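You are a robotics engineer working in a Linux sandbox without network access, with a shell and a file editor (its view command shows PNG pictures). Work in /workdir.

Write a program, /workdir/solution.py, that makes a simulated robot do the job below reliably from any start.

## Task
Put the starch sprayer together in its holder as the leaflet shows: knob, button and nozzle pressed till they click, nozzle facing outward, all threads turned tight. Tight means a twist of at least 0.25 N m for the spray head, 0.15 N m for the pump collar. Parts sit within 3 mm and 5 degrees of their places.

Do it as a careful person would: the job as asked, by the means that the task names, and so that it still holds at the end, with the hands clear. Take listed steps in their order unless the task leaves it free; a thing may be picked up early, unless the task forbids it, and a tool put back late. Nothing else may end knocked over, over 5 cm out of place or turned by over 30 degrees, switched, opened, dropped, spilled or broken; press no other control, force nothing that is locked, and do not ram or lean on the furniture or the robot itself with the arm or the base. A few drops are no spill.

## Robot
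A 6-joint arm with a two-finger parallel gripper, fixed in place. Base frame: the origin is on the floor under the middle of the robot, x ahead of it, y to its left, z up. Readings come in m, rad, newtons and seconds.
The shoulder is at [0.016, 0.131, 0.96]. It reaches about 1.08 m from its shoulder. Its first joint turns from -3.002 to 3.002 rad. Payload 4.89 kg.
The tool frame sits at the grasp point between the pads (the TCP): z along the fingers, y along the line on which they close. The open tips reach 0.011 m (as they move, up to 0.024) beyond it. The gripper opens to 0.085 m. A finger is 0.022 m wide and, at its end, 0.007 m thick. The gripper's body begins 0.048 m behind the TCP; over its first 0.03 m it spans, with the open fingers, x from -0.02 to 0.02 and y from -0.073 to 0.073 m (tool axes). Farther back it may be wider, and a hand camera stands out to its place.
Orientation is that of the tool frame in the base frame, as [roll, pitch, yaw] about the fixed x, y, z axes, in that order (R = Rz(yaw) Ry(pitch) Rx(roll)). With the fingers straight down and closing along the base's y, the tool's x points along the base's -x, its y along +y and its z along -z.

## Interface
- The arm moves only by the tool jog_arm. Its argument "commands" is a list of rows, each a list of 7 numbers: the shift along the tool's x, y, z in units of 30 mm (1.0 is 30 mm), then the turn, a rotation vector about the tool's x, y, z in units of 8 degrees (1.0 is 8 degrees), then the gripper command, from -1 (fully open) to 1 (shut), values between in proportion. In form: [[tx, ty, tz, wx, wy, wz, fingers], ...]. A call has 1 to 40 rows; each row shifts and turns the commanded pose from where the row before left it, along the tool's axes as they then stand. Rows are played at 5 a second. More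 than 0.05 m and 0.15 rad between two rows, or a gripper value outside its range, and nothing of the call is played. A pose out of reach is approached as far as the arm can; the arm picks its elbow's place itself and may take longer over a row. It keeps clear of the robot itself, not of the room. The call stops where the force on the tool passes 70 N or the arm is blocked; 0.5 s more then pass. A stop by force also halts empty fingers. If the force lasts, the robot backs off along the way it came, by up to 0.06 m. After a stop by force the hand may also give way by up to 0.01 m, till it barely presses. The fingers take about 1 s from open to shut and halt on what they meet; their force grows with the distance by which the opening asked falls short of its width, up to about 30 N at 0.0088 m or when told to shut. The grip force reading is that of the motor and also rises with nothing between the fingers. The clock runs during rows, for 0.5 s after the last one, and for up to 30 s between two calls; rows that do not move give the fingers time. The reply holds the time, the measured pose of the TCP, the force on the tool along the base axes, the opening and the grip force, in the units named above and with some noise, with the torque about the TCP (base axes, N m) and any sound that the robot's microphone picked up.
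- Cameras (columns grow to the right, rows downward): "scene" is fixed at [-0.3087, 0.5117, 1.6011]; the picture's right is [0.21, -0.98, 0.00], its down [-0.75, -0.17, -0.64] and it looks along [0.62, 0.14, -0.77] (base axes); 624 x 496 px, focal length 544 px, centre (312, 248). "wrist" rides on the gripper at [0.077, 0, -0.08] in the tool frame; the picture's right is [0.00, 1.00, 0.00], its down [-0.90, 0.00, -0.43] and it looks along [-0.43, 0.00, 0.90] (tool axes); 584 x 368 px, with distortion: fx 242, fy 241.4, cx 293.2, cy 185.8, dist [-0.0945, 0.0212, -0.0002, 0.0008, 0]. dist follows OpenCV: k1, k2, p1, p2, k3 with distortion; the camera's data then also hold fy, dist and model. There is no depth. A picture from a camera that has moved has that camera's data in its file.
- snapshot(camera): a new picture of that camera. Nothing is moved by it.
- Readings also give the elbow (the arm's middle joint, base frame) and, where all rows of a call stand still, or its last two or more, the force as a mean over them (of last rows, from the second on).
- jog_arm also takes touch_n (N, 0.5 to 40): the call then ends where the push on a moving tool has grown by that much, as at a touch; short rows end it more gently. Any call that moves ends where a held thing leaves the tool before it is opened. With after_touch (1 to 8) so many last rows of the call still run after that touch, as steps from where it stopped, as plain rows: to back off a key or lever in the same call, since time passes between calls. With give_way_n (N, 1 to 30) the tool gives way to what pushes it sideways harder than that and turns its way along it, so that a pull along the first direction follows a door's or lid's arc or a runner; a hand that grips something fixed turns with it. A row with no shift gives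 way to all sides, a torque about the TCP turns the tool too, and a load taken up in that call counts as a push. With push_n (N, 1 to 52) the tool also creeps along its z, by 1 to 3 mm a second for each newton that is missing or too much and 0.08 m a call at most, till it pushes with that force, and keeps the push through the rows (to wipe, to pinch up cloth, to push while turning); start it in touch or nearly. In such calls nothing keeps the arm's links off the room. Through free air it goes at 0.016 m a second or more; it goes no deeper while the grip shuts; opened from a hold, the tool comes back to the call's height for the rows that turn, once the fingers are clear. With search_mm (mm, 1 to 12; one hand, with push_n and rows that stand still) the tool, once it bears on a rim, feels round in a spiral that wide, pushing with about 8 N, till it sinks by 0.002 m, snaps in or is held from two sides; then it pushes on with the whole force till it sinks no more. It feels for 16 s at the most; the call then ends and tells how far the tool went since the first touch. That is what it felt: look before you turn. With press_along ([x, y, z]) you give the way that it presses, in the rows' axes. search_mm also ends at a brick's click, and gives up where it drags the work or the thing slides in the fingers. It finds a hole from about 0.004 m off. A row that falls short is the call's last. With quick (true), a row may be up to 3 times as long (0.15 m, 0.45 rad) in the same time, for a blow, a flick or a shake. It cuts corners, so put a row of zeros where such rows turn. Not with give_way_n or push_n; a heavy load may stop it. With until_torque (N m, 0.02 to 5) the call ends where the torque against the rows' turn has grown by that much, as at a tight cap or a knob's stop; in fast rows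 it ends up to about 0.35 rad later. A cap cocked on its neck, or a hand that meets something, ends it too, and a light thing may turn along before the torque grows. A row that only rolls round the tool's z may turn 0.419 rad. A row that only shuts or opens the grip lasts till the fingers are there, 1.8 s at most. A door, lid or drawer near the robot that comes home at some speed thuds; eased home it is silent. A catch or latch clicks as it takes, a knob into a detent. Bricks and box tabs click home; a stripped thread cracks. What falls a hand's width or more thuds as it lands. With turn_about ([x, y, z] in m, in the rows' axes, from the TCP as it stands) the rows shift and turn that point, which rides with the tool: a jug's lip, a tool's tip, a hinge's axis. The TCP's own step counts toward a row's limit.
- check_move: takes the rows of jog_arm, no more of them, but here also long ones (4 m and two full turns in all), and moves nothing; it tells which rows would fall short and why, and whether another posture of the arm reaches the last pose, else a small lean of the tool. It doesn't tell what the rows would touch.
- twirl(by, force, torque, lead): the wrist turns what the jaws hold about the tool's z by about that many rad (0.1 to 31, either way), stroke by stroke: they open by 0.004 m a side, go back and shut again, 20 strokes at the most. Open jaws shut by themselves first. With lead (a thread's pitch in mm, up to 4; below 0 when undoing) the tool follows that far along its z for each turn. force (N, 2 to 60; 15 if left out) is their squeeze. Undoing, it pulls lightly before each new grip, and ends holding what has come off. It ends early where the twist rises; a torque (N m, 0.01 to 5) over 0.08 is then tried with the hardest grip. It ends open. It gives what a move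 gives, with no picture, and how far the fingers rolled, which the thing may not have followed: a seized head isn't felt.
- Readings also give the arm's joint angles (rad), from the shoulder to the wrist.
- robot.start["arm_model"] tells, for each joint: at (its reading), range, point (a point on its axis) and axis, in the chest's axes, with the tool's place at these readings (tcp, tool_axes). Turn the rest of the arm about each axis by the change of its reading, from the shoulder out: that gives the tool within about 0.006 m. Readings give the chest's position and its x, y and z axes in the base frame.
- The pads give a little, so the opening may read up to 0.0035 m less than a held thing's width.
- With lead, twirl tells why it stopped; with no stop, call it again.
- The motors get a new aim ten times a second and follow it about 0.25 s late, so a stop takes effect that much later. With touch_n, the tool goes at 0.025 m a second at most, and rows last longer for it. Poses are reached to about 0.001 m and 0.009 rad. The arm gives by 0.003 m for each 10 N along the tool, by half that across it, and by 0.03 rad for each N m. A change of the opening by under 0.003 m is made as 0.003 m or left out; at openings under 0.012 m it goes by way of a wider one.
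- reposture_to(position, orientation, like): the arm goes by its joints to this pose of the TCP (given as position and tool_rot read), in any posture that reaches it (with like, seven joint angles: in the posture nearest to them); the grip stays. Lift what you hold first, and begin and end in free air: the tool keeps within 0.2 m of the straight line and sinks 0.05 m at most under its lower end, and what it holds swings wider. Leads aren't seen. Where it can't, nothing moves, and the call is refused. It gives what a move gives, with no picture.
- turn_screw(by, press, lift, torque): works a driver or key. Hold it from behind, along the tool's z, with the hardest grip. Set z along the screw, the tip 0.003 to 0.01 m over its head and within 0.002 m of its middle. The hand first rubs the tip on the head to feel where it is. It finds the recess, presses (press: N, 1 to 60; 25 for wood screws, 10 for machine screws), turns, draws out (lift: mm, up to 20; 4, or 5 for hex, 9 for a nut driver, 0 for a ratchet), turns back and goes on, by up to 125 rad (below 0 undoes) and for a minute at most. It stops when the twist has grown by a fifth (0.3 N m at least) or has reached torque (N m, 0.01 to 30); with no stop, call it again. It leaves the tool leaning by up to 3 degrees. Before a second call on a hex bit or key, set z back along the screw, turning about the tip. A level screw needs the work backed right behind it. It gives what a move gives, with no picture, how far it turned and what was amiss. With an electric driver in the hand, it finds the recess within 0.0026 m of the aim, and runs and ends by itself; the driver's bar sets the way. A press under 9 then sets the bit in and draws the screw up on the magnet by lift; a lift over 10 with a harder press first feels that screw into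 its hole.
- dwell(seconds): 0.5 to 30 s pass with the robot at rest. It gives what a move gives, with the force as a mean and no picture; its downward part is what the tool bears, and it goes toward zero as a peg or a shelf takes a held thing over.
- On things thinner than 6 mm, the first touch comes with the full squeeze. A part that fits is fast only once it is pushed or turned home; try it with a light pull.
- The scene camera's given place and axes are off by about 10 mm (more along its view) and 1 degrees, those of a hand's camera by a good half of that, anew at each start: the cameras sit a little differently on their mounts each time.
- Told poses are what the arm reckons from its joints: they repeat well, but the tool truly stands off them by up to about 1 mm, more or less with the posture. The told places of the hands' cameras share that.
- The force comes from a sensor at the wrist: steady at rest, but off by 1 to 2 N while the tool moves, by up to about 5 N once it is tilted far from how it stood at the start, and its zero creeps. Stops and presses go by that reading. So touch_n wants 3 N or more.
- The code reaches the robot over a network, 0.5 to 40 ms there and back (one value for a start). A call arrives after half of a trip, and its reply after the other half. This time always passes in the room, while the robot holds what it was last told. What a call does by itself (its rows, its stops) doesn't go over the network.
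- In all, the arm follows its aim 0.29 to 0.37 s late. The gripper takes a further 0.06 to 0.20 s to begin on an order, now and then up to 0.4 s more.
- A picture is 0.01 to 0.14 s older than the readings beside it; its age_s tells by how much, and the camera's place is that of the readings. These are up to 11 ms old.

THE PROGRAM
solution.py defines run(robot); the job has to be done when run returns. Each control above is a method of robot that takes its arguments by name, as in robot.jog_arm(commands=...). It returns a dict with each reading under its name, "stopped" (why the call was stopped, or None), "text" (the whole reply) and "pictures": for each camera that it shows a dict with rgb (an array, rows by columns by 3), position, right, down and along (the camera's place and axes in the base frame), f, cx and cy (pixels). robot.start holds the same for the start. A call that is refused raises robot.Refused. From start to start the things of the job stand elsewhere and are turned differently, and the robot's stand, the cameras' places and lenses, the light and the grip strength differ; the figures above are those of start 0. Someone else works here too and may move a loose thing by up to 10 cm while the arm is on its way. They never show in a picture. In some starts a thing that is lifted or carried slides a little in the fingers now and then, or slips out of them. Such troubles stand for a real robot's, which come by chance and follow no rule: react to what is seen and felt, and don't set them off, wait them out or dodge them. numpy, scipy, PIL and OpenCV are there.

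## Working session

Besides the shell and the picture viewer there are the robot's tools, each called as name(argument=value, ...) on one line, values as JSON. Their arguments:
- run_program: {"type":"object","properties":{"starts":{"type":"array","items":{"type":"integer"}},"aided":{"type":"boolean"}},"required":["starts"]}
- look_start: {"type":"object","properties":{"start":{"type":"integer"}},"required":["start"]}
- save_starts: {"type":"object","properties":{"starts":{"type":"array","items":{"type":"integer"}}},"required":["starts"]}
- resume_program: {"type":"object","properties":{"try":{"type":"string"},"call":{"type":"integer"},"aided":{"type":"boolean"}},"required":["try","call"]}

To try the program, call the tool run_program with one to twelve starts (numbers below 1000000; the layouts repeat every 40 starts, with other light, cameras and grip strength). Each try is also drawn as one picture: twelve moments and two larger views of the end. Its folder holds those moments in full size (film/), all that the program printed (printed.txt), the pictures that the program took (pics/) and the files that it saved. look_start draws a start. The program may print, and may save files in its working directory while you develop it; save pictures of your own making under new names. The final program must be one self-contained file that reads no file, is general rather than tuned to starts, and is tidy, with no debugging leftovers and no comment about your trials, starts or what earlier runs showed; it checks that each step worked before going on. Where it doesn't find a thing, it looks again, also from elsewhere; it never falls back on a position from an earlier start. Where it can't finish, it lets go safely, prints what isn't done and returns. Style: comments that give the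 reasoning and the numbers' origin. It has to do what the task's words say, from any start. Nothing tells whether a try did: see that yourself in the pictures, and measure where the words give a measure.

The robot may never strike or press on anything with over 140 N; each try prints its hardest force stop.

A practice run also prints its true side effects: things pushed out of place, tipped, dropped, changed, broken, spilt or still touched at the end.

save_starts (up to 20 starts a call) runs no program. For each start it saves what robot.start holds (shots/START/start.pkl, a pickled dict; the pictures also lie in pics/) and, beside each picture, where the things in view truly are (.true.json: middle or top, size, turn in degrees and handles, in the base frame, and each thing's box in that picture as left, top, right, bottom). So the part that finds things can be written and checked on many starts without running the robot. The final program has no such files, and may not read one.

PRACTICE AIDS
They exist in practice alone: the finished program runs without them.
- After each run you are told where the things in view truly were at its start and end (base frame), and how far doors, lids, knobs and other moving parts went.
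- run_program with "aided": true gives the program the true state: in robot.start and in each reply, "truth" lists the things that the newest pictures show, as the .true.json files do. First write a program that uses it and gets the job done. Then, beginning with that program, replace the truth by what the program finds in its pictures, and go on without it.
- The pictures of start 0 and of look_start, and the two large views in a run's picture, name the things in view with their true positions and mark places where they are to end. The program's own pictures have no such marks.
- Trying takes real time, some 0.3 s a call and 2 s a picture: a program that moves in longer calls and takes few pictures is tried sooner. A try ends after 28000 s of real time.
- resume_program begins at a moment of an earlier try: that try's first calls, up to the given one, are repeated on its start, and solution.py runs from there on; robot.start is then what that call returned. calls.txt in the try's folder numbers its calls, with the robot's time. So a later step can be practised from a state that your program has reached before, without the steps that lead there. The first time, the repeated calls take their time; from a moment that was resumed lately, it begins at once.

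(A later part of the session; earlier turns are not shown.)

```bash
cd /workdir; ls; ls runs | tail -20; wc -l src/*.py dev/*.py; cat build.sh
```

```text
__pycache__
build.sh
dev
pics
runs
shots
solution.py
src
start0
tmp
015_start47
015_start52
015_start66
015_start81
016_start45
016_start50
016_start53
016_start54
016_start56
016_start65
016_start68
016_start78
017_start40
017_start47
017_start55
018_start46
018_start49
018_start53
019_start46
019_start49
   248 src/10_geometry.py
   113 src/20_models.py
   145 src/30_arm.py
   209 src/40_vision.py
   142 src/50_finding.py
   297 src/60_cell.py
   148 src/70_plans.py
   285 src/80_job.py
    46 dev/ba0.py
    65 dev/base.py
    11 dev/crop.py
    15 dev/e1.py
    47 dev/e10.py
    28 dev/e11.py
    25 dev/e2.py
    35 dev/e3.py
    15 dev/e4.py
     6 dev/e5.py
    13 dev/e6.py
    19 dev/e7.py
    20 dev/e8.py
    17 dev/e9.py
    59 dev/meas.py
    64 dev/off.py
    15 dev/sheet.py
    35 dev/spy.py
    11 dev/x1.py
    31 dev/x2.py
    52 dev/y1.py
  2216 total
#!/bin/bash
# build.sh [extra dev files]: solution.py = the sources, then any dev files
cd /workdir; cat src/*.py "$@" > solution.py; python -m py_compile solution.py && wc -l solution.py
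```

```bash
cd /workdir; cat src/10_geometry.py src/20_models.py
```

```text
from dataclasses import dataclass
from typing import Sequence

import cv2
import numpy as np
from scipy.optimize import least_squares
from scipy.spatial.transform import Rotation

DEG = np.pi / 180
UP = np.array([0.0, 0.0, 1.0])
HERE = np.eye(4)


class Trouble(Exception):
    """A step did not work; the text says what was seen or felt."""


# ---------------------------------------------------------------- poses

def pose(at=(0, 0, 0), turn=(0, 0, 0)):
    """4 x 4 pose from a place and a rotation vector; stacks of either give a stack of poses."""
    at, turn = np.broadcast_arrays(np.asarray(at, float), np.asarray(turn, float))
    T = np.zeros(at.shape[:-1] + (4, 4))
    T[..., :3, :3] = Rotation.from_rotvec(turn.reshape(-1, 3).copy()).as_matrix().reshape(at.shape + (3,))
    T[..., :3, 3], T[..., 3, 3] = at, 1
    return T


def about(axis, angle):
    """Turn (or stack of turns) about the x, y or z axis."""
    return pose(turn=np.multiply.outer(angle, np.eye(3)["xyz".index(axis)]))


def along(axis, length):
    """Shift (or stack of shifts) along the x, y or z axis."""
    return pose(np.multiply.outer(length, np.eye(3)["xyz".index(axis)]))


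def inverse(T):
    out = np.zeros_like(T)
    out[..., :3, :3] = T[..., :3, :3].swapaxes(-1, -2)
    out[..., :3, 3] = -np.einsum("...ji,...j->...i", T[..., :3, :3], T[..., :3, 3])
    out[..., 3, 3] = 1
    return out


def carry(T, points):
    """Points (n x 3) moved by a pose, or by each pose of a stack."""
    return points @ T[..., :3, :3].swapaxes(-1, -2) + T[..., None, :3, 3]


def dot(a, b):
    return np.einsum("...i,...i->...", a, b)


def length(v):
    return np.sqrt(dot(v, v))


def unit(v):
    return v / (length(v)[..., None] + 1e-12)


def wrap(angle):
    return (angle + np.pi) % (2 * np.pi) - np.pi


def heading(T):
    return np.arctan2(T[..., 1, 0], T[..., 0, 0])


def lean(T):
    """Angle between a pose's z axis and straight up."""
    return np.arccos(np.clip(T[..., 2, 2], -1, 1))


def angle_between(a, b):
    """The turn that takes one pose's axes into another's."""
    return np.arccos(np.clip((np.einsum("...ij,...ij->...", a[..., :3, :3], b[..., :3, :3]) - 1) / 2, -1, 1))


def raised(T, height):
    return along("z", height) @ T


def stood(T, height):
    """The same place and heading, exactly upright."""
    return pose((*T[:2, 3], height), heading(T) * UP)


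def grid(*axes):
    """Every combination of the given values, one flat array for each."""
    return [a.ravel() for a in np.meshgrid(*axes, indexing="ij")]


DOWN = about("x", np.pi)  # fingers straight down, hand camera on the +x side


# ---------------------------------------------------------------- solids

class Solid:
    """Something with bounds in its own axes and a pose within the shape that it belongs to."""

    def __init__(self, low, high, at=HERE):
        self.low, self.high, self.at, self.back = np.array(low, float), np.array(high, float), at, inverse(at)
        self.middle = (self.low + self.high) / 2

    def span(self, points, eye, inset):
        """Where the sight lines from points to the eye enter and leave the bounds, as fractions of the way."""
        way = eye - points + 1e-9
        a, b = (self.low + inset - points) / way, (self.high - inset - points) / way
        return np.minimum(a, b).max(-1).clip(min=0), np.maximum(a, b).min(-1).clip(max=1)


class Box(Solid):
    def distance(self, points):
        out = np.abs(points - self.middle) - (self.high - self.low) / 2
        inside = np.maximum(np.maximum(out[..., 0], out[..., 1]), out[..., 2])
        return length(np.maximum(out, 0)) + np.minimum(inside, 0)

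    def hides(self, points, eye):
        enter, leave = self.span(points, eye, np.minimum(0.4, self.high - self.middle))
        return enter < leave

    def edges(self, eye, step):
        """Points on the twelve edges and the edges' directions. The corners, often rounded, are left out."""
        points, ways = [], []
        for axis, size in enumerate(self.high - self.low):
            count = int(size / step)
            values = [[lo, hi] for lo, hi in zip(self.low, self.high)]
            values[axis] = self.low[axis] + (np.arange(count) + 1) * size / (count + 1)
            points.append(np.column_stack(grid(*values)))
            ways.append(np.tile(np.eye(3)[axis], (4 * count, 1)))
        return [np.broadcast_to(a, eye.shape[:-1] + a.shape) for a in (np.vstack(points), np.vstack(ways))]


class Lathe(Solid):
    """A body turned about z. Its profile lists (radius, height), going up the outside and down the inside."""
    CELL, RIM = 0.2, 20  # the distance table's cell and how far it reaches beyond the body

    def __init__(self, profile, at=HERE):
        self.profile = np.array(profile, float)
        faces = unit(np.roll(self.profile, -1, 0) - self.profile)[:, ::-1] * (1, -1)  # outward normals
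        self.circles = [c for c in zip(self.profile, np.roll(faces, 1, 0), faces) if c[0][0] > 0]
        self.walls = [(a, b) for a, b in zip(self.profile, self.profile[1:]) if b[1] > a[1] and a[0] + b[0] > 0]
        radius, (bottom, top) = self.profile[:, 0].max(), np.sort(self.profile[:, 1])[[0, -1]]
        super().__init__((-radius, -radius, bottom), (radius, radius, top), at)
        self.corner = np.array([0, bottom - self.RIM])
        self.size = np.array([radius + self.RIM, top - bottom + 2 * self.RIM])
        body = np.zeros(np.int32(self.size[::-1] / self.CELL) + 2, np.uint8)
        cv2.fillPoly(body, [np.int32(np.round((self.profile - self.corner) / self.CELL))], 1)
        outside, inside = (cv2.distanceTransform(a, cv2.DIST_L2, 5) for a in (1 - body, body))
        self.table = (outside - (inside - 1).clip(min=0)) * self.CELL

    def distance(self, points):
        spot = np.stack([np.hypot(points[..., 0], points[..., 1]), points[..., 2]], -1) - self.corner
        near = spot.clip(0, self.size)
        cell = np.int32(near / self.CELL + 0.5)
        return self.table[cell[..., 1], cell[..., 0]] + length(spot - near)

    def hides(self, points, eye):
        enter, leave = self.span(points, eye, 0)
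        hit = enter < leave
        steps = np.linspace(enter[hit], leave[hit], 48, axis=1)[..., None]
        hit[hit] = self.distance(points[hit, None] + steps * (eye - points)[hit, None]).min(1) < -0.3
        return hit

    def edges(self, eye, step):
        """Points and directions on its circles and on the lines where the eye grazes its walls.
        Where no edge shows to that eye, the direction is zero."""
        points, ways = [], []
        bearing, away = np.arctan2(eye[..., 1:2], eye[..., :1]), np.hypot(eye[..., :1], eye[..., 1:2]) + 1e-6
        for (radius, height), before, after in self.circles:
            a = np.linspace(0, 2 * np.pi, max(6, int(2 * np.pi * radius / step)), endpoint=False)
            one, other = (n[0] * (away * np.cos(a - bearing) - radius) + n[1] * (eye[..., 2:] - height) > 0
                          for n in (before, after))
            shows = one | other if before @ after < np.cos(55 * DEG) else one ^ other  # a chamfer only in outline
            points.append(np.column_stack([radius * np.cos(a), radius * np.sin(a), a * 0 + height]))
            ways.append(np.column_stack([-np.sin(a), np.cos(a), a * 0]) * shows[..., None])
        for (r0, z0), (r1, z1) in self.walls:
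            count = int(np.hypot(r1 - r0, z1 - z0) / step + 0.7)
            share = np.repeat((np.arange(count) + 0.5) / max(count, 1), 2)
            radius, height, slope = r0 + share * (r1 - r0), z0 + share * (z1 - z0), (r1 - r0) / (z1 - z0)
            graze = (radius + slope * (eye[..., 2:] - height)) / away
            a = bearing + np.tile([1, -1], count) * np.arccos(graze.clip(-1, 1))
            points.append(np.stack([radius * np.cos(a), radius * np.sin(a), a * 0 + height], -1))
            ways.append(np.stack([slope * np.cos(a), slope * np.sin(a), a * 0 + 1], -1) * (abs(graze) < 1)[..., None])
        return [np.concatenate([np.broadcast_to(a, eye.shape[:-1] + a.shape[-2:]) for a in arrays], -2)
                for arrays in (points, ways)]


class Bore(Lathe):
    """A hole in a board: it shows a circle but takes nothing away."""

    def __init__(self, x, y, z, diameter):
        super().__init__([(0, 0), (diameter / 2, 0)], pose((x, y, z)))


class Shape(Solid):
    """Solids that move as one."""

    def __init__(self, *solids):
        self.solids = solids
        corners = np.vstack([carry(s.at, np.column_stack(grid(*zip(s.low, s.high)))) for s in solids])
        super().__init__(corners.min(0), corners.max(0))

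    def distance(self, points):
        """Signed distance of points in the shape's own axes."""
        return np.min([s.distance(carry(s.back, points)) for s in self.solids], 0)

    def filling(self, count):
        """Points spread through its material."""
        points = np.random.default_rng(0).uniform(self.low, self.high, (400 * count, 3))
        return points[self.distance(points) < -0.7][:count]

    def hides(self, T, points, eye):
        """Which of the points the shape, standing at T, hides from the eye (or each from its own eye)."""
        points, eye = carry(inverse(T), points), carry(inverse(T), np.atleast_2d(eye))
        hidden = np.zeros(len(points), bool)
        if np.any(np.less(*self.span(points, eye, 0))):
            for solid in self.solids:
                hidden |= solid.hides(carry(solid.back, points), carry(solid.back, eye))
        return hidden

    def edges(self, T, eye, step):
        """Edge points and directions of the shape at T (or at each pose of a stack), hidden ones included."""
        points, ways = [], []
        for solid in self.solids:
            at = T @ solid.at
            p, w = solid.edges(carry(inverse(at), eye[None])[..., 0, :], step)
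            points.append(carry(at, p))
            ways.append(w @ at[..., :3, :3].swapaxes(-1, -2))
        return np.concatenate(points, -2), np.concatenate(ways, -2)


def clearance(points, radii, things, beyond=30.0):
    """Least gap between each set of balls (... x n x 3) and the (shape, pose) things, capped at `beyond`."""
    sets = points.reshape(-1, *points.shape[-2:])
    middles = sets.mean(1)
    sizes = (length(sets - middles[:, None]) + radii).max(1, initial=0)
    gaps = np.full(len(sets), float(beyond))
    for shape, T in things:
        for solid in shape.solids:
            back = solid.back @ inverse(T)
            near = solid.distance(carry(back, middles)) - sizes < gaps
            if near.any():
                gaps[near] = np.minimum(gaps[near], (solid.distance(carry(back, sets[near])) - radii).min(1))
    return gaps.reshape(points.shape[:-2])


# ---------------------------------------------------------------- what stands on the bench
# All sizes were measured by laying edges over hand camera pictures taken from several sides.

TABLE = 740.0  # the bench top over the floor; refined from the pictures

FIXTURE = Shape(
    Box((-58, -58, 0), (58, 58, 6)), Box((-51, -51, 0), (51, 51, 31.5)),  # the holder
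    Box((-180, -60, 67.4), (-120, 160, 75)), Box((-180, -60, 0), (-120, 160, 20)),  # the rack's top and base
    Box((-180, -60, 0), (-120, -52, 68)), Box((-180, 152, 0), (-120, 160, 68)),  # and its ends
    Box((80, -115, 0), (140, -55, 4)), Box((96, -111, 0), (102, -59, 13)), Box((118, -111, 0), (124, -59, 13)),  # ring
    Box((-76, -116, 0), (-44, -84, 11.7)))  # a small block
LANDMARKS = Shape(  # the fixture's cleanest edges
    Box((-51, -51, 31.5), (51, 51, 31.5)), Box((-179.8, -59.9, 67.4), (-120, 159.6, 75)),
    Bore(-150, 120, 75, 16), Bore(-150, 50, 75, 24), Bore(-150, -25, 75, 33.2),
    Box((-76, -116, 11.7), (-44, -84, 11.7)))
BOTTLE = Shape(Box((-35, -35, 6), (35, 35, 88)),
               Lathe([(17, 80), (40, 80), (24, 100), (24, 121), (20.7, 121), (20.7, 112), (17, 112)]))
RIM = Shape(Bore(0, 0, 121, 47.8), Bore(0, 0, 121, 40.8))  # the top of the bottle's neck
LEAFLET = Shape(Box((-210, 6.4, -1), (210, 306, 0), about("x", 60 * DEG)))
ROOM = Shape(Box((-1500, -410, -40), (300, 500, 0)),  # the bench top
             Box((297, -1500, -700), (400, 600, 1500)), Box((-1500, 400, 0), (300, 500, 1500)),  # the walls
             Box((-900, 120, 0), (-255, 225, 58)),  # another job's board, and its chart
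             Box((-900, 0, -30), (-240, 400, 0), pose((0, 228, 0), (60 * DEG, 0, 0))))


@dataclass
class Hold:
    """Where the pads can take a part: across its axis at this height, the tips best reaching `bite` further."""
    height: float
    width: float
    bite: float = 5
    shift: float = 0  # of the grip's middle from the axis
    sides: Sequence = range(0, 360, 10)  # directions from which the pads may close


class Part(Shape):
    """A part in its own axes: the origin under its axis, z up as it is fitted, x along a spout."""

    def __init__(self, name, solids, holds, hue=None, stands=0):
        super().__init__(*solids)
        self.name, self.holds = name, holds
        self.hue = hue  # middle and width in degrees; none for black, grey and white
        self.stands = stands  # its height on the stand that is made for it
        self.round = len(solids) == 1
        self.flesh = self.filling(40)
        self.skin = self.edges(HERE, np.array([0, 1e4, 0]), 5)[0]


SIDEWAYS = about("y", 90 * DEG)  # lays a turned body along x
TUBE = Part("dip tube",
            [Lathe([(0, 0), (11.8, 0), (11.8, 10), (3.7, 10), (3.7, 41.3), (15.6, 46.8), (15.6, 100.6), (20, 100.6),
                    (20, 103), (12.6, 103), (12.6, 50), (0, 50)])],
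            [Hold(102, 40), Hold(70, 31.2, 8)], hue=(135, 20))
# Squeezed across, the ring would go oval, so it is taken by its wall. The flat inner pad bridges its curve.
RING = Part("sealing ring",
            [Lathe([(14.8, 0), (18.5, 0), (20, 1.5), (20, 4.5), (18.5, 6), (14.8, 6), (13.4, 4.5), (13.4, 1.5)])],
            [Hold(4.8, 12.3, 3, shift=14.2)], hue=(9, 6), stands=13)
HEAD = Part("spray head",
            [Lathe([(24.5, 0), (27.8, 0), (27.8, 21.3), (15.9, 30.2), (15.9, 50), (12.9, 50), (12.9, 18), (24.5, 18)]),
             Box((-73.4, -10.9, 16), (-24, 10.9, 25.8)), Box((-72, -9, 4), (-40, 9, 16)), Bore(-50, 0, 25.8, 8.2),
             Lathe([(0, 24), (5.6, 24), (5.6, 50), (0, 50)], pose((0, 0, 20.2)) @ SIDEWAYS),
             Lathe([(0, 13.5), (7.7, 13.5), (7.7, 30), (3.6, 30), (3.6, 39.5), (0, 39.5)], pose((55, 0, 0)))],
            [Hold(41, 31.8, 8), Hold(11, 55.6, 8)], hue=(219, 15))
BARREL = Part("pump barrel",
              [Lathe([(0, 0), (10.3, 0), (11.2, 1.2), (11.2, 88), (14.9, 88), (14.9, 91), (9.2, 91), (9.2, 6), (0, 6)])],
              [Hold(90, 29.8), Hold(62, 22.4, 8)])
PLUNGER = Part("pump plunger",
               [Lathe([(0, 0), (8, 0), (8, 10), (4.4, 10), (4.4, 68), (7.5, 68), (7.5, 70), (4.4, 70), (4.4, 108),
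                       (0, 108)])],
               [Hold(102, 8.8, 8), Hold(88, 8.8)], stands=6)
COLLAR = Part("pump collar",
              [Lathe([(17, 0), (19.7, 0), (19.7, 18.9), (4.9, 18.9), (4.9, 15), (17, 15)])],
              [Hold(13, 39.4, 8), Hold(6, 39.4)])
KNOB = Part("pump knob",
            [Lathe([(4.5, 0), (14.6, 0), (18.1, 6.3), (18.1, 14.3), (13.9, 21), (0, 21), (0, 10), (4.5, 10)])],
            [Hold(10.3, 36.2)], hue=(46, 6))
BUTTON = Part("thumb button",
              [Lathe([(0, 0), (2.5, 0), (3.7, 2), (3.7, 8.1), (8.7, 8.1), (8.7, 17.3), (7.5, 18.7), (0, 18.7)])],
              [Hold(15, 17.4), Hold(11.5, 17.4)], hue=(3, 7))
NOZZLE = Part("spray nozzle",
              [Lathe([(3.6, 0), (9.25, 0), (9.25, 18.4), (8, 21), (0, 21), (0, 10), (3.6, 10)]),
               Lathe([(0, 7), (5, 7), (5, 15), (2.9, 19.1), (0, 19.1)], pose((0, 0, 15.3)) @ SIDEWAYS)],
              [Hold(14, 18.5, 8), Hold(6, 18.5), Hold(15.3, 28.4, 8, shift=4.9, sides=range(-110, -69, 10))],
              hue=(22, 4))


@dataclass
class Step:
    """A step of the leaflet. Heights are those of the part's foot."""
    part: Part
    onto: Shape
    mouth: tuple  # the middle of the rim or the tip that the part meets first, in the axes of `onto`
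    depth: float  # how far under the mouth it ends
    rests: float = 0  # how far over its end it comes to rest by itself
    loose: float = 0  # up to this far over its end it is guided well enough to be let go
    pitch: float = 0
    torque: float = 0
    clicks: bool = False


# The torques are 1.6 times those asked for, since the wrist's reading is noisy.
STEPS = (Step(TUBE, BOTTLE, (0, 0, 121), 110, loose=26),
         Step(RING, BOTTLE, (0, 0, 121), 7, loose=6.5),
         Step(HEAD, BOTTLE, (0, 0, 121), 19, rests=8, loose=8, pitch=4, torque=0.4),
         Step(BARREL, HEAD, (0, 0, 50), 88, loose=26),
         Step(PLUNGER, BARREL, (0, 0, 91), 85, loose=20),
         Step(COLLAR, PLUNGER, (0, 0, 108), 38, rests=6, loose=10, pitch=3, torque=0.24),
         Step(KNOB, PLUNGER, (0, 0, 108), 10, rests=1, loose=3, clicks=True),
         Step(BUTTON, HEAD, (-50, 0, 25.8), 7.8, rests=1, loose=3, clicks=True),
         Step(NOZZLE, HEAD, (55, 0, 39.5), 9.5, rests=10, loose=3, clicks=True))
PARTS = tuple(step.part for step in STEPS)
```

```bash
cd /workdir; cat src/30_arm.py src/40_vision.py
```

```text
# ---------------------------------------------------------------- the arm

# Link lengths and joint ranges as robot.start["arm_model"] gives them, without its idle third joint.
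SHOULDER = np.array([60.0, 0.0, 960.0])
UPPER, FORE, SIDE, WRIST_SIDE, WRIST, REACH = 425, 392, 134, 127, 100, 242
RANGES = np.array([[-2.967, 2.967], [-1.658, 1.955], [0.035, 2.862], [-1.152, 4.765], [0, np.pi], [-3.054, 3.054]])
STIFFNESS = 2.0  # N for each mm that a press is ordered beyond the touch
WIDEST = 85.0
SQUEEZE = 9.0  # asked this much under a thing's width, the jaws give their full force
LENS_AT = np.array([77.0, 0.0, -80.0])  # the hand camera in the tool frame


def solve_joints(T):
    """Joint angles for tool poses in the base frame, in the posture that the arm starts in (elbow up, wrist
    outward). Also tells which poses are well within reach, and gives balls that cover the arm's links."""
    x, z = T[..., :3, 0], T[..., :3, 2]
    hub = T[..., :3, 3] - REACH * z
    out = hub - SHOULDER
    across = SIDE / np.hypot(out[..., 0], out[..., 1])
    base = np.arctan2(out[..., 1], out[..., 0]) - np.arcsin(across.clip(max=1))
    ahead = np.stack([np.cos(base), np.sin(base), base * 0], -1)
    left = np.cross(UP, ahead)
    neck = unit(np.cross(z, left))
    knuckle = hub - WRIST * neck
    wrist = knuckle - WRIST_SIDE * left
    far, high = dot(wrist - SHOULDER, ahead), wrist[..., 2] - SHOULDER[2]
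    bend = np.arccos(np.clip((far ** 2 + high ** 2 - UPPER ** 2 - FORE ** 2) / (2 * UPPER * FORE), -1, 1))
    lift = np.arctan2(far, high) - np.arctan2(FORE * np.sin(bend), UPPER + FORE * np.cos(bend))
    pitch = np.arctan2(-neck[..., 2], dot(neck, ahead))
    joints = np.stack([base, lift, bend, lift + bend - pitch, np.arccos(np.clip(dot(z, left), -1, 1)),
                       np.arctan2(dot(np.cross(x, neck), z), -dot(neck, x))], -1)
    spare = np.array([0.1, 0.1, 0.3, 0.1, 0.35, 0.03])  # more where a straight elbow or wrist would lock the arm
    fine = (across < 0.7) & np.all((joints > RANGES[:, 0] + spare) & (joints < RANGES[:, 1] - spare), -1)
    elbow = SHOULDER + UPPER * (np.sin(lift)[..., None] * ahead + np.cos(lift)[..., None] * UP)
    balls = [(wrist - 20 * left, 60), (wrist + 50 * left, 50), (knuckle - 20 * neck, 56), (hub, 52),
             (hub - 25 * z, 50), (hub + 50 * z, 46), (elbow, 72), (elbow + SIDE * left, 72)]
    balls += [(elbow + share * (wrist - elbow), 55) for share in (0.2, 0.4, 0.6, 0.8)]
    return joints, fine, np.stack([b for b, _ in balls], -2), np.array([r for _, r in balls], float)


def tool_turn(joints):
    """The tool's orientation in the base frame at these joint angles."""
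    base, lift, bend, wrist, swing, roll = np.moveaxis(joints, -1, 0)
    return (about("z", base) @ about("y", lift + bend - wrist) @ about("x", np.pi / 2 - swing)
            @ about("y", np.pi) @ about("z", roll))


def tip_reach(opening):
    """How far the fingertips stand beyond the TCP: they swing on 57.5 mm links as the jaws shut."""
    return -33 + np.sqrt(57.5 ** 2 - (opening / 2 - 5.5) ** 2)


def hand_balls(opening):
    """Balls (centres in the tool frame, radii) that cover the gripper and its camera at this opening."""
    pad, tip = opening / 2, tip_reach(opening)
    finger = [(x, pad + y, tip, 0) for x in (-11, 0, 11) for y in (0, 7)]
    finger += [(x, pad + 3.7, tip - z, 3.8) for x in (-7.5, 0, 7.5) for z in (3.8, 10, 17, 25, 33)]
    links = [((pad + 10, tip - 33), (pad + 25.5, tip - 51), (-7.5, 7.5), 6.5, 4),
             ((pad + 25.5, tip - 51), (60, -80), (-6.5, 6.5), 8, 4),
             ((pad + 7.5, tip - 44.5), (13, -77.5), (-14, 0, 14), 6, 4)]
    for start, end, sides, radius, count in links:
        finger += [(x, y, z, radius) for x in sides for y, z in np.linspace(start, end, count)]
    body = [(0, y, -76, 22) for y in (-24, 0, 24)] + [(0, y, z, 39) for y in (-7, 7) for z in (-108, -135)]
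    camera = [(81, 0, -88, 24), (66, 0, -112, 15), (52, 0, -132, 15)]
    balls = np.vstack([finger, np.multiply(finger, (1, -1, 1, 1)), body, camera])
    return balls[:, :3], balls[:, 3]


class Arm:
    """The robot's controls in millimetres and in the bench frame."""

    def __init__(self, robot):
        self.robot = robot
        self.bench = np.eye(4)  # the bench frame's pose in the base frame, once it is found
        self.fingers = -1.0
        self.clicks = 0
        self.note(robot.start)

    def note(self, reply):
        self.reply = reply
        self.told = pose(1000 * np.array(reply["position"]), Rotation.from_euler("xyz", reply["tool_rot"]).as_rotvec())
        self.opening = 1000 * reply["opening"]
        self.force = np.array(reply.get("mean force", reply["wrist_force"])) @ self.bench[:3, :3]
        self.stopped = reply["stopped"] or ""
        self.clicks += "snap" in str(reply.get("heard"))

    @property
    def tool(self):
        return inverse(self.bench) @ self.told

    def joints(self, T):
        return solve_joints(self.bench @ T)[0]

    def gap(self, T, opening, things, load=()):
        """Clearance of arm, hand and held points (tool frame) at each tool pose; -99 where it is out of reach."""
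        _, fine, links, link_radii = solve_joints(self.bench @ T)
        centres, radii = hand_balls(opening)
        low = centres[:, 2] > -30  # the fingers come near most things, the rest seldom
        gaps = [clearance(carry(inverse(self.bench), links[fine]), link_radii, things)]
        gaps += [clearance(carry(T[fine], centres[some]), radii[some], things) for some in (low, ~low)]
        if len(load):
            gaps.append(clearance(carry(T[fine], load), 0, things))
        least = np.full(fine.shape, -99.0)
        least[fine] = np.min(gaps, 0)
        return least

    def between(self, a, b, step, turn):
        """Poses on the straight line from a to b. The tool turns as the joints would, which takes the wrist
        the way round that its range allows."""
        start, end = self.joints(a), self.joints(b)
        turns = tool_turn(np.linspace(start, end, 11))
        count = int(max(length(b[:3, 3] - a[:3, 3]) / step, 10 * angle_between(turns[1:], turns[:-1]).max() / turn)) + 1
        poses = inverse(self.bench) @ tool_turn(np.linspace(start, end, count + 1))
        poses[:, :3, 3] = np.linspace(a[:3, 3], b[:3, 3], count + 1)
        return poses[1:]

    def play(self, poses, **options):
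        """Takes the tool through these poses, one row each. True if nothing stopped it."""
        steps = inverse(np.concatenate([self.tool[None], poses[:-1]])) @ poses
        rows = np.column_stack([steps[:, :3, 3] / 30, Rotation.from_matrix(steps[:, :3, :3]).as_rotvec() / (8 * DEG),
                                np.full(len(steps), self.fingers)])
        for first in range(0, len(rows), 40):
            self.note(self.robot.jog_arm(commands=rows[first:first + 40].tolist(), **options))
            if self.stopped:
                return False
        return True

    def line(self, goal, step=40.0, **options):
        return self.play(self.between(self.tool, goal, step, 0.13), **options)

    def shift(self, by, step=40.0, rest=0, **options):
        """Moves without turning; `rest` rows at the end give a steady force reading."""
        count = int(np.ceil(length(np.asarray(by, float)) / step - 1e-6))
        share = np.append(np.arange(1, count + 1) / max(count, 1), np.ones(rest))
        return self.play(pose(np.outer(share, by)) @ self.tool, **options)

    def jaws(self, opening):
        self.fingers = float(np.clip(1 - 2 * opening / WIDEST, -1, 1))
        self.note(self.robot.jog_arm(commands=[[0.0] * 6 + [self.fingers]]))

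    def twirl(self, **options):
        self.note(self.robot.twirl(**options))
        self.fingers = float(np.clip(1 - 2 * self.opening / WIDEST, -1, 1))


# ---------------------------------------------------------------- pictures

def camera_pose(picture):
    """The camera's told pose in the base frame."""
    axes = np.column_stack([picture["right"], picture["down"], picture["along"]])
    return pose(1000 * np.array(picture["position"]), Rotation.from_matrix(axes).as_rotvec())


def lens(picture):
    """Camera matrix and distortion. The told centre counts from a pixel's corner, OpenCV from its middle."""
    matrix = np.array([[picture["f"], 0, picture["cx"] - 0.5],
                       [0, picture.get("fy", picture["f"]), picture["cy"] - 0.5], [0, 0, 1]])
    return matrix, np.array(picture.get("dist", np.zeros(5)), float)


def calibrate(pictures):
    """How the hand camera truly sits on its mount (it is off by up to 10 mm), as a pose in its told axes.

    The two sight lines to a feature seen from two places must meet; the mount error is what makes them."""
    sift, matcher = cv2.SIFT_create(contrastThreshold=0.02, enable_precise_upscale=True), cv2.BFMatcher()
    rays, marks = [], []
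    for picture in pictures:
        spots, mark = sift.detectAndCompute(cv2.cvtColor(picture["rgb"], cv2.COLOR_RGB2GRAY), None)
        small = [k for k, spot in enumerate(spots) if spot.size < 8]  # big blobs shift with the viewpoint
        flat = cv2.undistortPointsIter(np.float64([[spots[k].pt] for k in small]), *lens(picture), None, None,
                                       (cv2.TERM_CRITERIA_COUNT, 30, 0))[:, 0]
        rays.append(np.column_stack([flat, np.ones(len(flat))]))
        marks.append(mark[small])
    matches = [(i, j, *rays[i][best.queryIdx], *rays[j][best.trainIdx])
               for i in range(len(pictures)) for j in range(i)
               for best, second in matcher.knnMatch(marks[i], marks[j], k=2) if best.distance < 0.75 * second.distance]
    matches = np.array(matches)
    matches = matches[length(matches[:, 2:5] - matches[:, 5:]) > 0.02]  # the fingers stand still in the picture
    told = np.array([camera_pose(picture) for picture in pictures])

    def misses(error, matches):
        cameras = told @ pose(error[:3], error[3:] * DEG)
        a, b = cameras[np.int32(matches[:, 0])], cameras[np.int32(matches[:, 1])]
        ray_a, ray_b = dot(a[:, :3, :3], matches[:, None, 2:5]), dot(b[:, :3, :3], matches[:, None, 5:])
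        line_a, line_b = np.cross(b[:, :3, 3] - a[:, :3, 3], ray_b), np.cross(b[:, :3, 3] - a[:, :3, 3], ray_a)
        slopes = [dot(line, camera[:, :3, k]) for line, camera in ((line_a, a), (line_b, b)) for k in (0, 1)]
        return pictures[0]["f"] * dot(line_b, ray_b) / np.linalg.norm(slopes, axis=0)

    error = np.zeros(6)
    for limit, scale in ((15, 2), (3, 0.5), (1.2, 0.3)):  # pixels; false matches drop out as the fit sharpens
        kept = matches[np.abs(misses(error, matches)) < limit]
        error = least_squares(misses, error, args=(kept,), loss="cauchy", f_scale=scale).x
    return pose(error[:3], error[3:] * DEG)


class View:
    """A picture with its camera's pose in the bench frame; for the hand camera also the tool's pose and opening."""

    def __init__(self, picture, camera, tool=None, opening=None, gain=1.0):
        self.camera, self.tool, self.evidence = camera, tool, {}
        self.matrix, self.distortion = lens(picture)
        self.rgb = cv2.GaussianBlur(np.float32(picture["rgb"]), (0, 0), 0.7) * np.float32(gain)
        self.height, self.width = self.rgb.shape[:2]
        # Edges as a doubled-angle field on a twice finer grid, measured against the local brightness,
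        # so that an edge counts as much in a shadow as in the light.
        fine = cv2.resize(self.rgb, None, fx=2, fy=2, interpolation=cv2.INTER_CUBIC)
        level = fine.mean(2, keepdims=True) + 30
        gx, gy = (cv2.Sobel(fine, cv2.CV_32F, k, 1 - k) / (4 * level) for k in (1, 0))
        self.field = np.dstack([dot(gx, gx) - dot(gy, gy), 2 * dot(gx, gy)])
        capped = self.field / (length(self.field)[..., None] + 0.04 ** 2)
        self.soft_field = cv2.GaussianBlur(cv2.resize(capped, (self.width, self.height), interpolation=cv2.INTER_AREA),
                                           (0, 0), 1.2)
        self.open = np.zeros((self.height, self.width), np.uint8)  # where neither border nor fingers are
        self.open[4:-4, 4:-4] = 1
        if tool is not None:
            centres, radii = hand_balls(opening)
            skin = centres[:, None] + (radii[:, None, None] + 1) * np.vstack([np.eye(3), -np.eye(3)])
            for side in (1, -1):
                finger = skin[(side * centres[:, 1] > 0) & (centres[:, 2] > -70)].reshape(-1, 3)
                cv2.fillConvexPoly(self.open, cv2.convexHull(np.int32(self.project(carry(tool, finger)) + 0.5)), 0)
            self.open[-25:] = 0  # the gripper's body
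        self.soft_field *= self.open[..., None]

    @property
    def eye(self):
        return self.camera[:3, 3]

    def project(self, points):
        """Pixels of points; those behind the camera land outside the picture."""
        own = (points - self.eye) @ self.camera[:3, :3]
        depth = np.maximum(own[..., 2], 1e-3)
        x, y = np.clip(own[..., 0] / depth, -9, 9), np.clip(own[..., 1] / depth, -9, 9)
        k1, k2, p1, p2 = self.distortion[:4]
        r2 = x * x + y * y
        bulge = 1 + r2 * (k1 + r2 * k2)
        bent = np.stack([x * bulge + 2 * p1 * x * y + p2 * (r2 + 2 * x * x),
                         y * bulge + 2 * p2 * x * y + p1 * (r2 + 2 * y * y)], -1)
        return bent * np.diag(self.matrix)[:2] + self.matrix[:2, 2]

    def read(self, image, pixels):
        cell = np.int32(pixels.clip(0, (self.width - 1, self.height - 1)) + 0.5)
        return image[cell[..., 1], cell[..., 0]]

    def sees(self, points, things):
        """Which points lie in the picture with neither the fingers nor one of the things before them."""
        seen = self.read(self.open, self.project(points)) > 0
        for shape, T in things:
            seen[seen] = ~shape.hides(T, points[seen], self.eye)
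        return seen

    def normals(self, points, ways):
        """Pixels of edge points and the unit normals of their edges in the picture."""
        pixels = self.project(points)
        run = unit(self.project(points + 0.1 * ways) - pixels)
        return pixels, np.stack([run[..., 1], -run[..., 0]], -1)

    def edge_near(self, pixels, normals, reach):
        """How far along its normal each pixel has an edge of its own direction, and how clear that is (0 to 1)."""
        offsets = np.arange(-np.ceil(2.5 * reach) - 0.5, np.ceil(2.5 * reach) + 1, 0.5)
        spots = np.float32(2 * (pixels[:, None] + offsets[:, None] * normals[:, None]) + 0.5)
        field = cv2.remap(self.field, spots, None, cv2.INTER_LINEAR)
        strength = np.sqrt(dot(field, doubled(normals)[:, None]).clip(min=0))
        before, here, after = strength[:, :-2], strength[:, 1:-1], strength[:, 2:]
        clear = here ** 2 / (here ** 2 + 0.03 ** 2) * ((here > before) & (here >= after))
        offset = offsets[1:-1] + 0.25 * (after - before) / np.maximum(2 * here - before - after, 1e-9)
        best = np.argmax(clear * here ** 0.3 * np.exp(-0.5 * (offset / reach) ** 2), 1)[:, None]
        clear = np.take_along_axis(clear, best, 1)[:, 0]
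        return np.take_along_axis(offset, best, 1)[:, 0] * (clear > 0), clear


def doubled(normals):
    return np.stack([normals[..., 0] ** 2 - normals[..., 1] ** 2, 2 * normals[..., 0] * normals[..., 1]], -1)


def rough_match(shape, poses, view, step):
    """For many poses at once, how well the shape's edges run along the picture's, to about two pixels.
    Clutter and hidden edges average to nothing."""
    pixels, normals = view.normals(*shape.edges(poses, view.eye, step))
    return np.mean(dot(view.read(view.soft_field, pixels), doubled(normals)), -1)


def match_edges(shape, T, view, things, reach):
    """Pairs the shape's visible edge points with the picture's edges. Gives the points, the pixels that each moves
    across its edge for a mm along x, y and z, how far off the picture's edge lies, and how clear that is."""
    points, ways = shape.edges(T, view.eye, np.clip(length(shape.high - shape.low) / 30, 1.5, 5))
    seen = length(ways) > 0
    seen[seen] = view.sees(points[seen], [(shape, T)] + things)
    points, ways = points[seen], ways[seen]
    if not len(points):
        return points, points, np.zeros(0), np.zeros(0)
    pixels, normals = view.normals(points, ways)
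    push = np.column_stack([dot(view.project(points + 0.1 * k) - pixels, normals) / 0.1 for k in np.eye(3)])
    return (points, push, *view.edge_near(pixels, normals, reach))


def pose_slopes(points, push, pivot):
    """Pixels that edge points move for a mm along, and a degree about, each axis of the pivot."""
    push = push @ pivot[:3, :3]
    return np.hstack([push, np.cross(carry(inverse(pivot), points), push) * DEG])


def best_step(rows, reach, slack, so_far):
    """Least squares on (slopes, offsets, clearness) rows that ignores stray edges and keeps the sum of all steps
    within about `slack`."""
    slope, offset, clear = (np.concatenate(column) for column in zip(*rows))
    step, stiffness = np.zeros(len(slack)), 1 / np.square(slack)
    for _ in range(4):
        weight = clear / (1 + ((offset - slope @ step) / (0.6 * reach)) ** 2) ** 2 / (2 * reach ** 2)
        step = np.linalg.solve(slope.T * weight @ slope + np.diag(stiffness),
                               slope.T * weight @ offset - stiffness * so_far)
    return step


def fit(shape, start, views, things, slack, reaches=(4, 3, 2, 1.5, 1, 1, 0.7), axes=np.eye(4)):
    """The pose near `start` that lays the shape's visible edges on those of the views.

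    `slack` says how far it may plausibly stray: mm along and degrees about the three `axes`."""
    T, change, pivot = start, np.zeros(6), axes.copy()
    pivot[:3, 3] = carry(start, shape.middle[None])[0]
    for reach in reaches:
        matches = [match_edges(shape, T, view, things, reach) for view in views]
        rows = [(pose_slopes(points, push, pivot @ pose(change[:3])), offset, clear)
                for points, push, offset, clear in matches]
        change += best_step(rows, reach, slack, change)
        T = pivot @ pose(change[:3], change[3:] * DEG) @ inverse(pivot) @ start
    return T


def edge_support(shape, T, views, things):
    """The share of the shape's visible edges that the views confirm, and how many points that rests on."""
    matches = [match_edges(shape, T, view, things, 0.8) for view in views]
    marks = np.concatenate([clear * np.exp(-0.5 * (offset / 0.8) ** 2) for _, _, offset, clear in matches])
    return marks.sum() / (len(marks) + 10), len(marks)


def fit_mount(shape, T, views, things, reaches):
    """Fits a known shape and the hand camera's seat on its mount together, and corrects the views.
    Gives the shape's pose and the seat's correction in the camera's axes."""
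    seat, change = np.eye(4), np.zeros(12)
    for reach in reaches:
        rows = []
        for view in views:
            points, push, offset, clear = match_edges(shape, T, view, things, reach)
            rows.append((np.hstack([pose_slopes(points, push, T), -pose_slopes(points, push, view.camera)]),
                         offset, clear))
        step = best_step(rows, reach, (20, 20, 5, 1, 1, 5, 6, 6, 6, 1, 1, 1), change)
        change += step
        T, nudge = T @ pose(step[:3], step[3:6] * DEG), pose(step[6:9], step[9:] * DEG)
        seat = seat @ nudge
        for view in views:
            view.camera = view.camera @ nudge
    return T, seat
```

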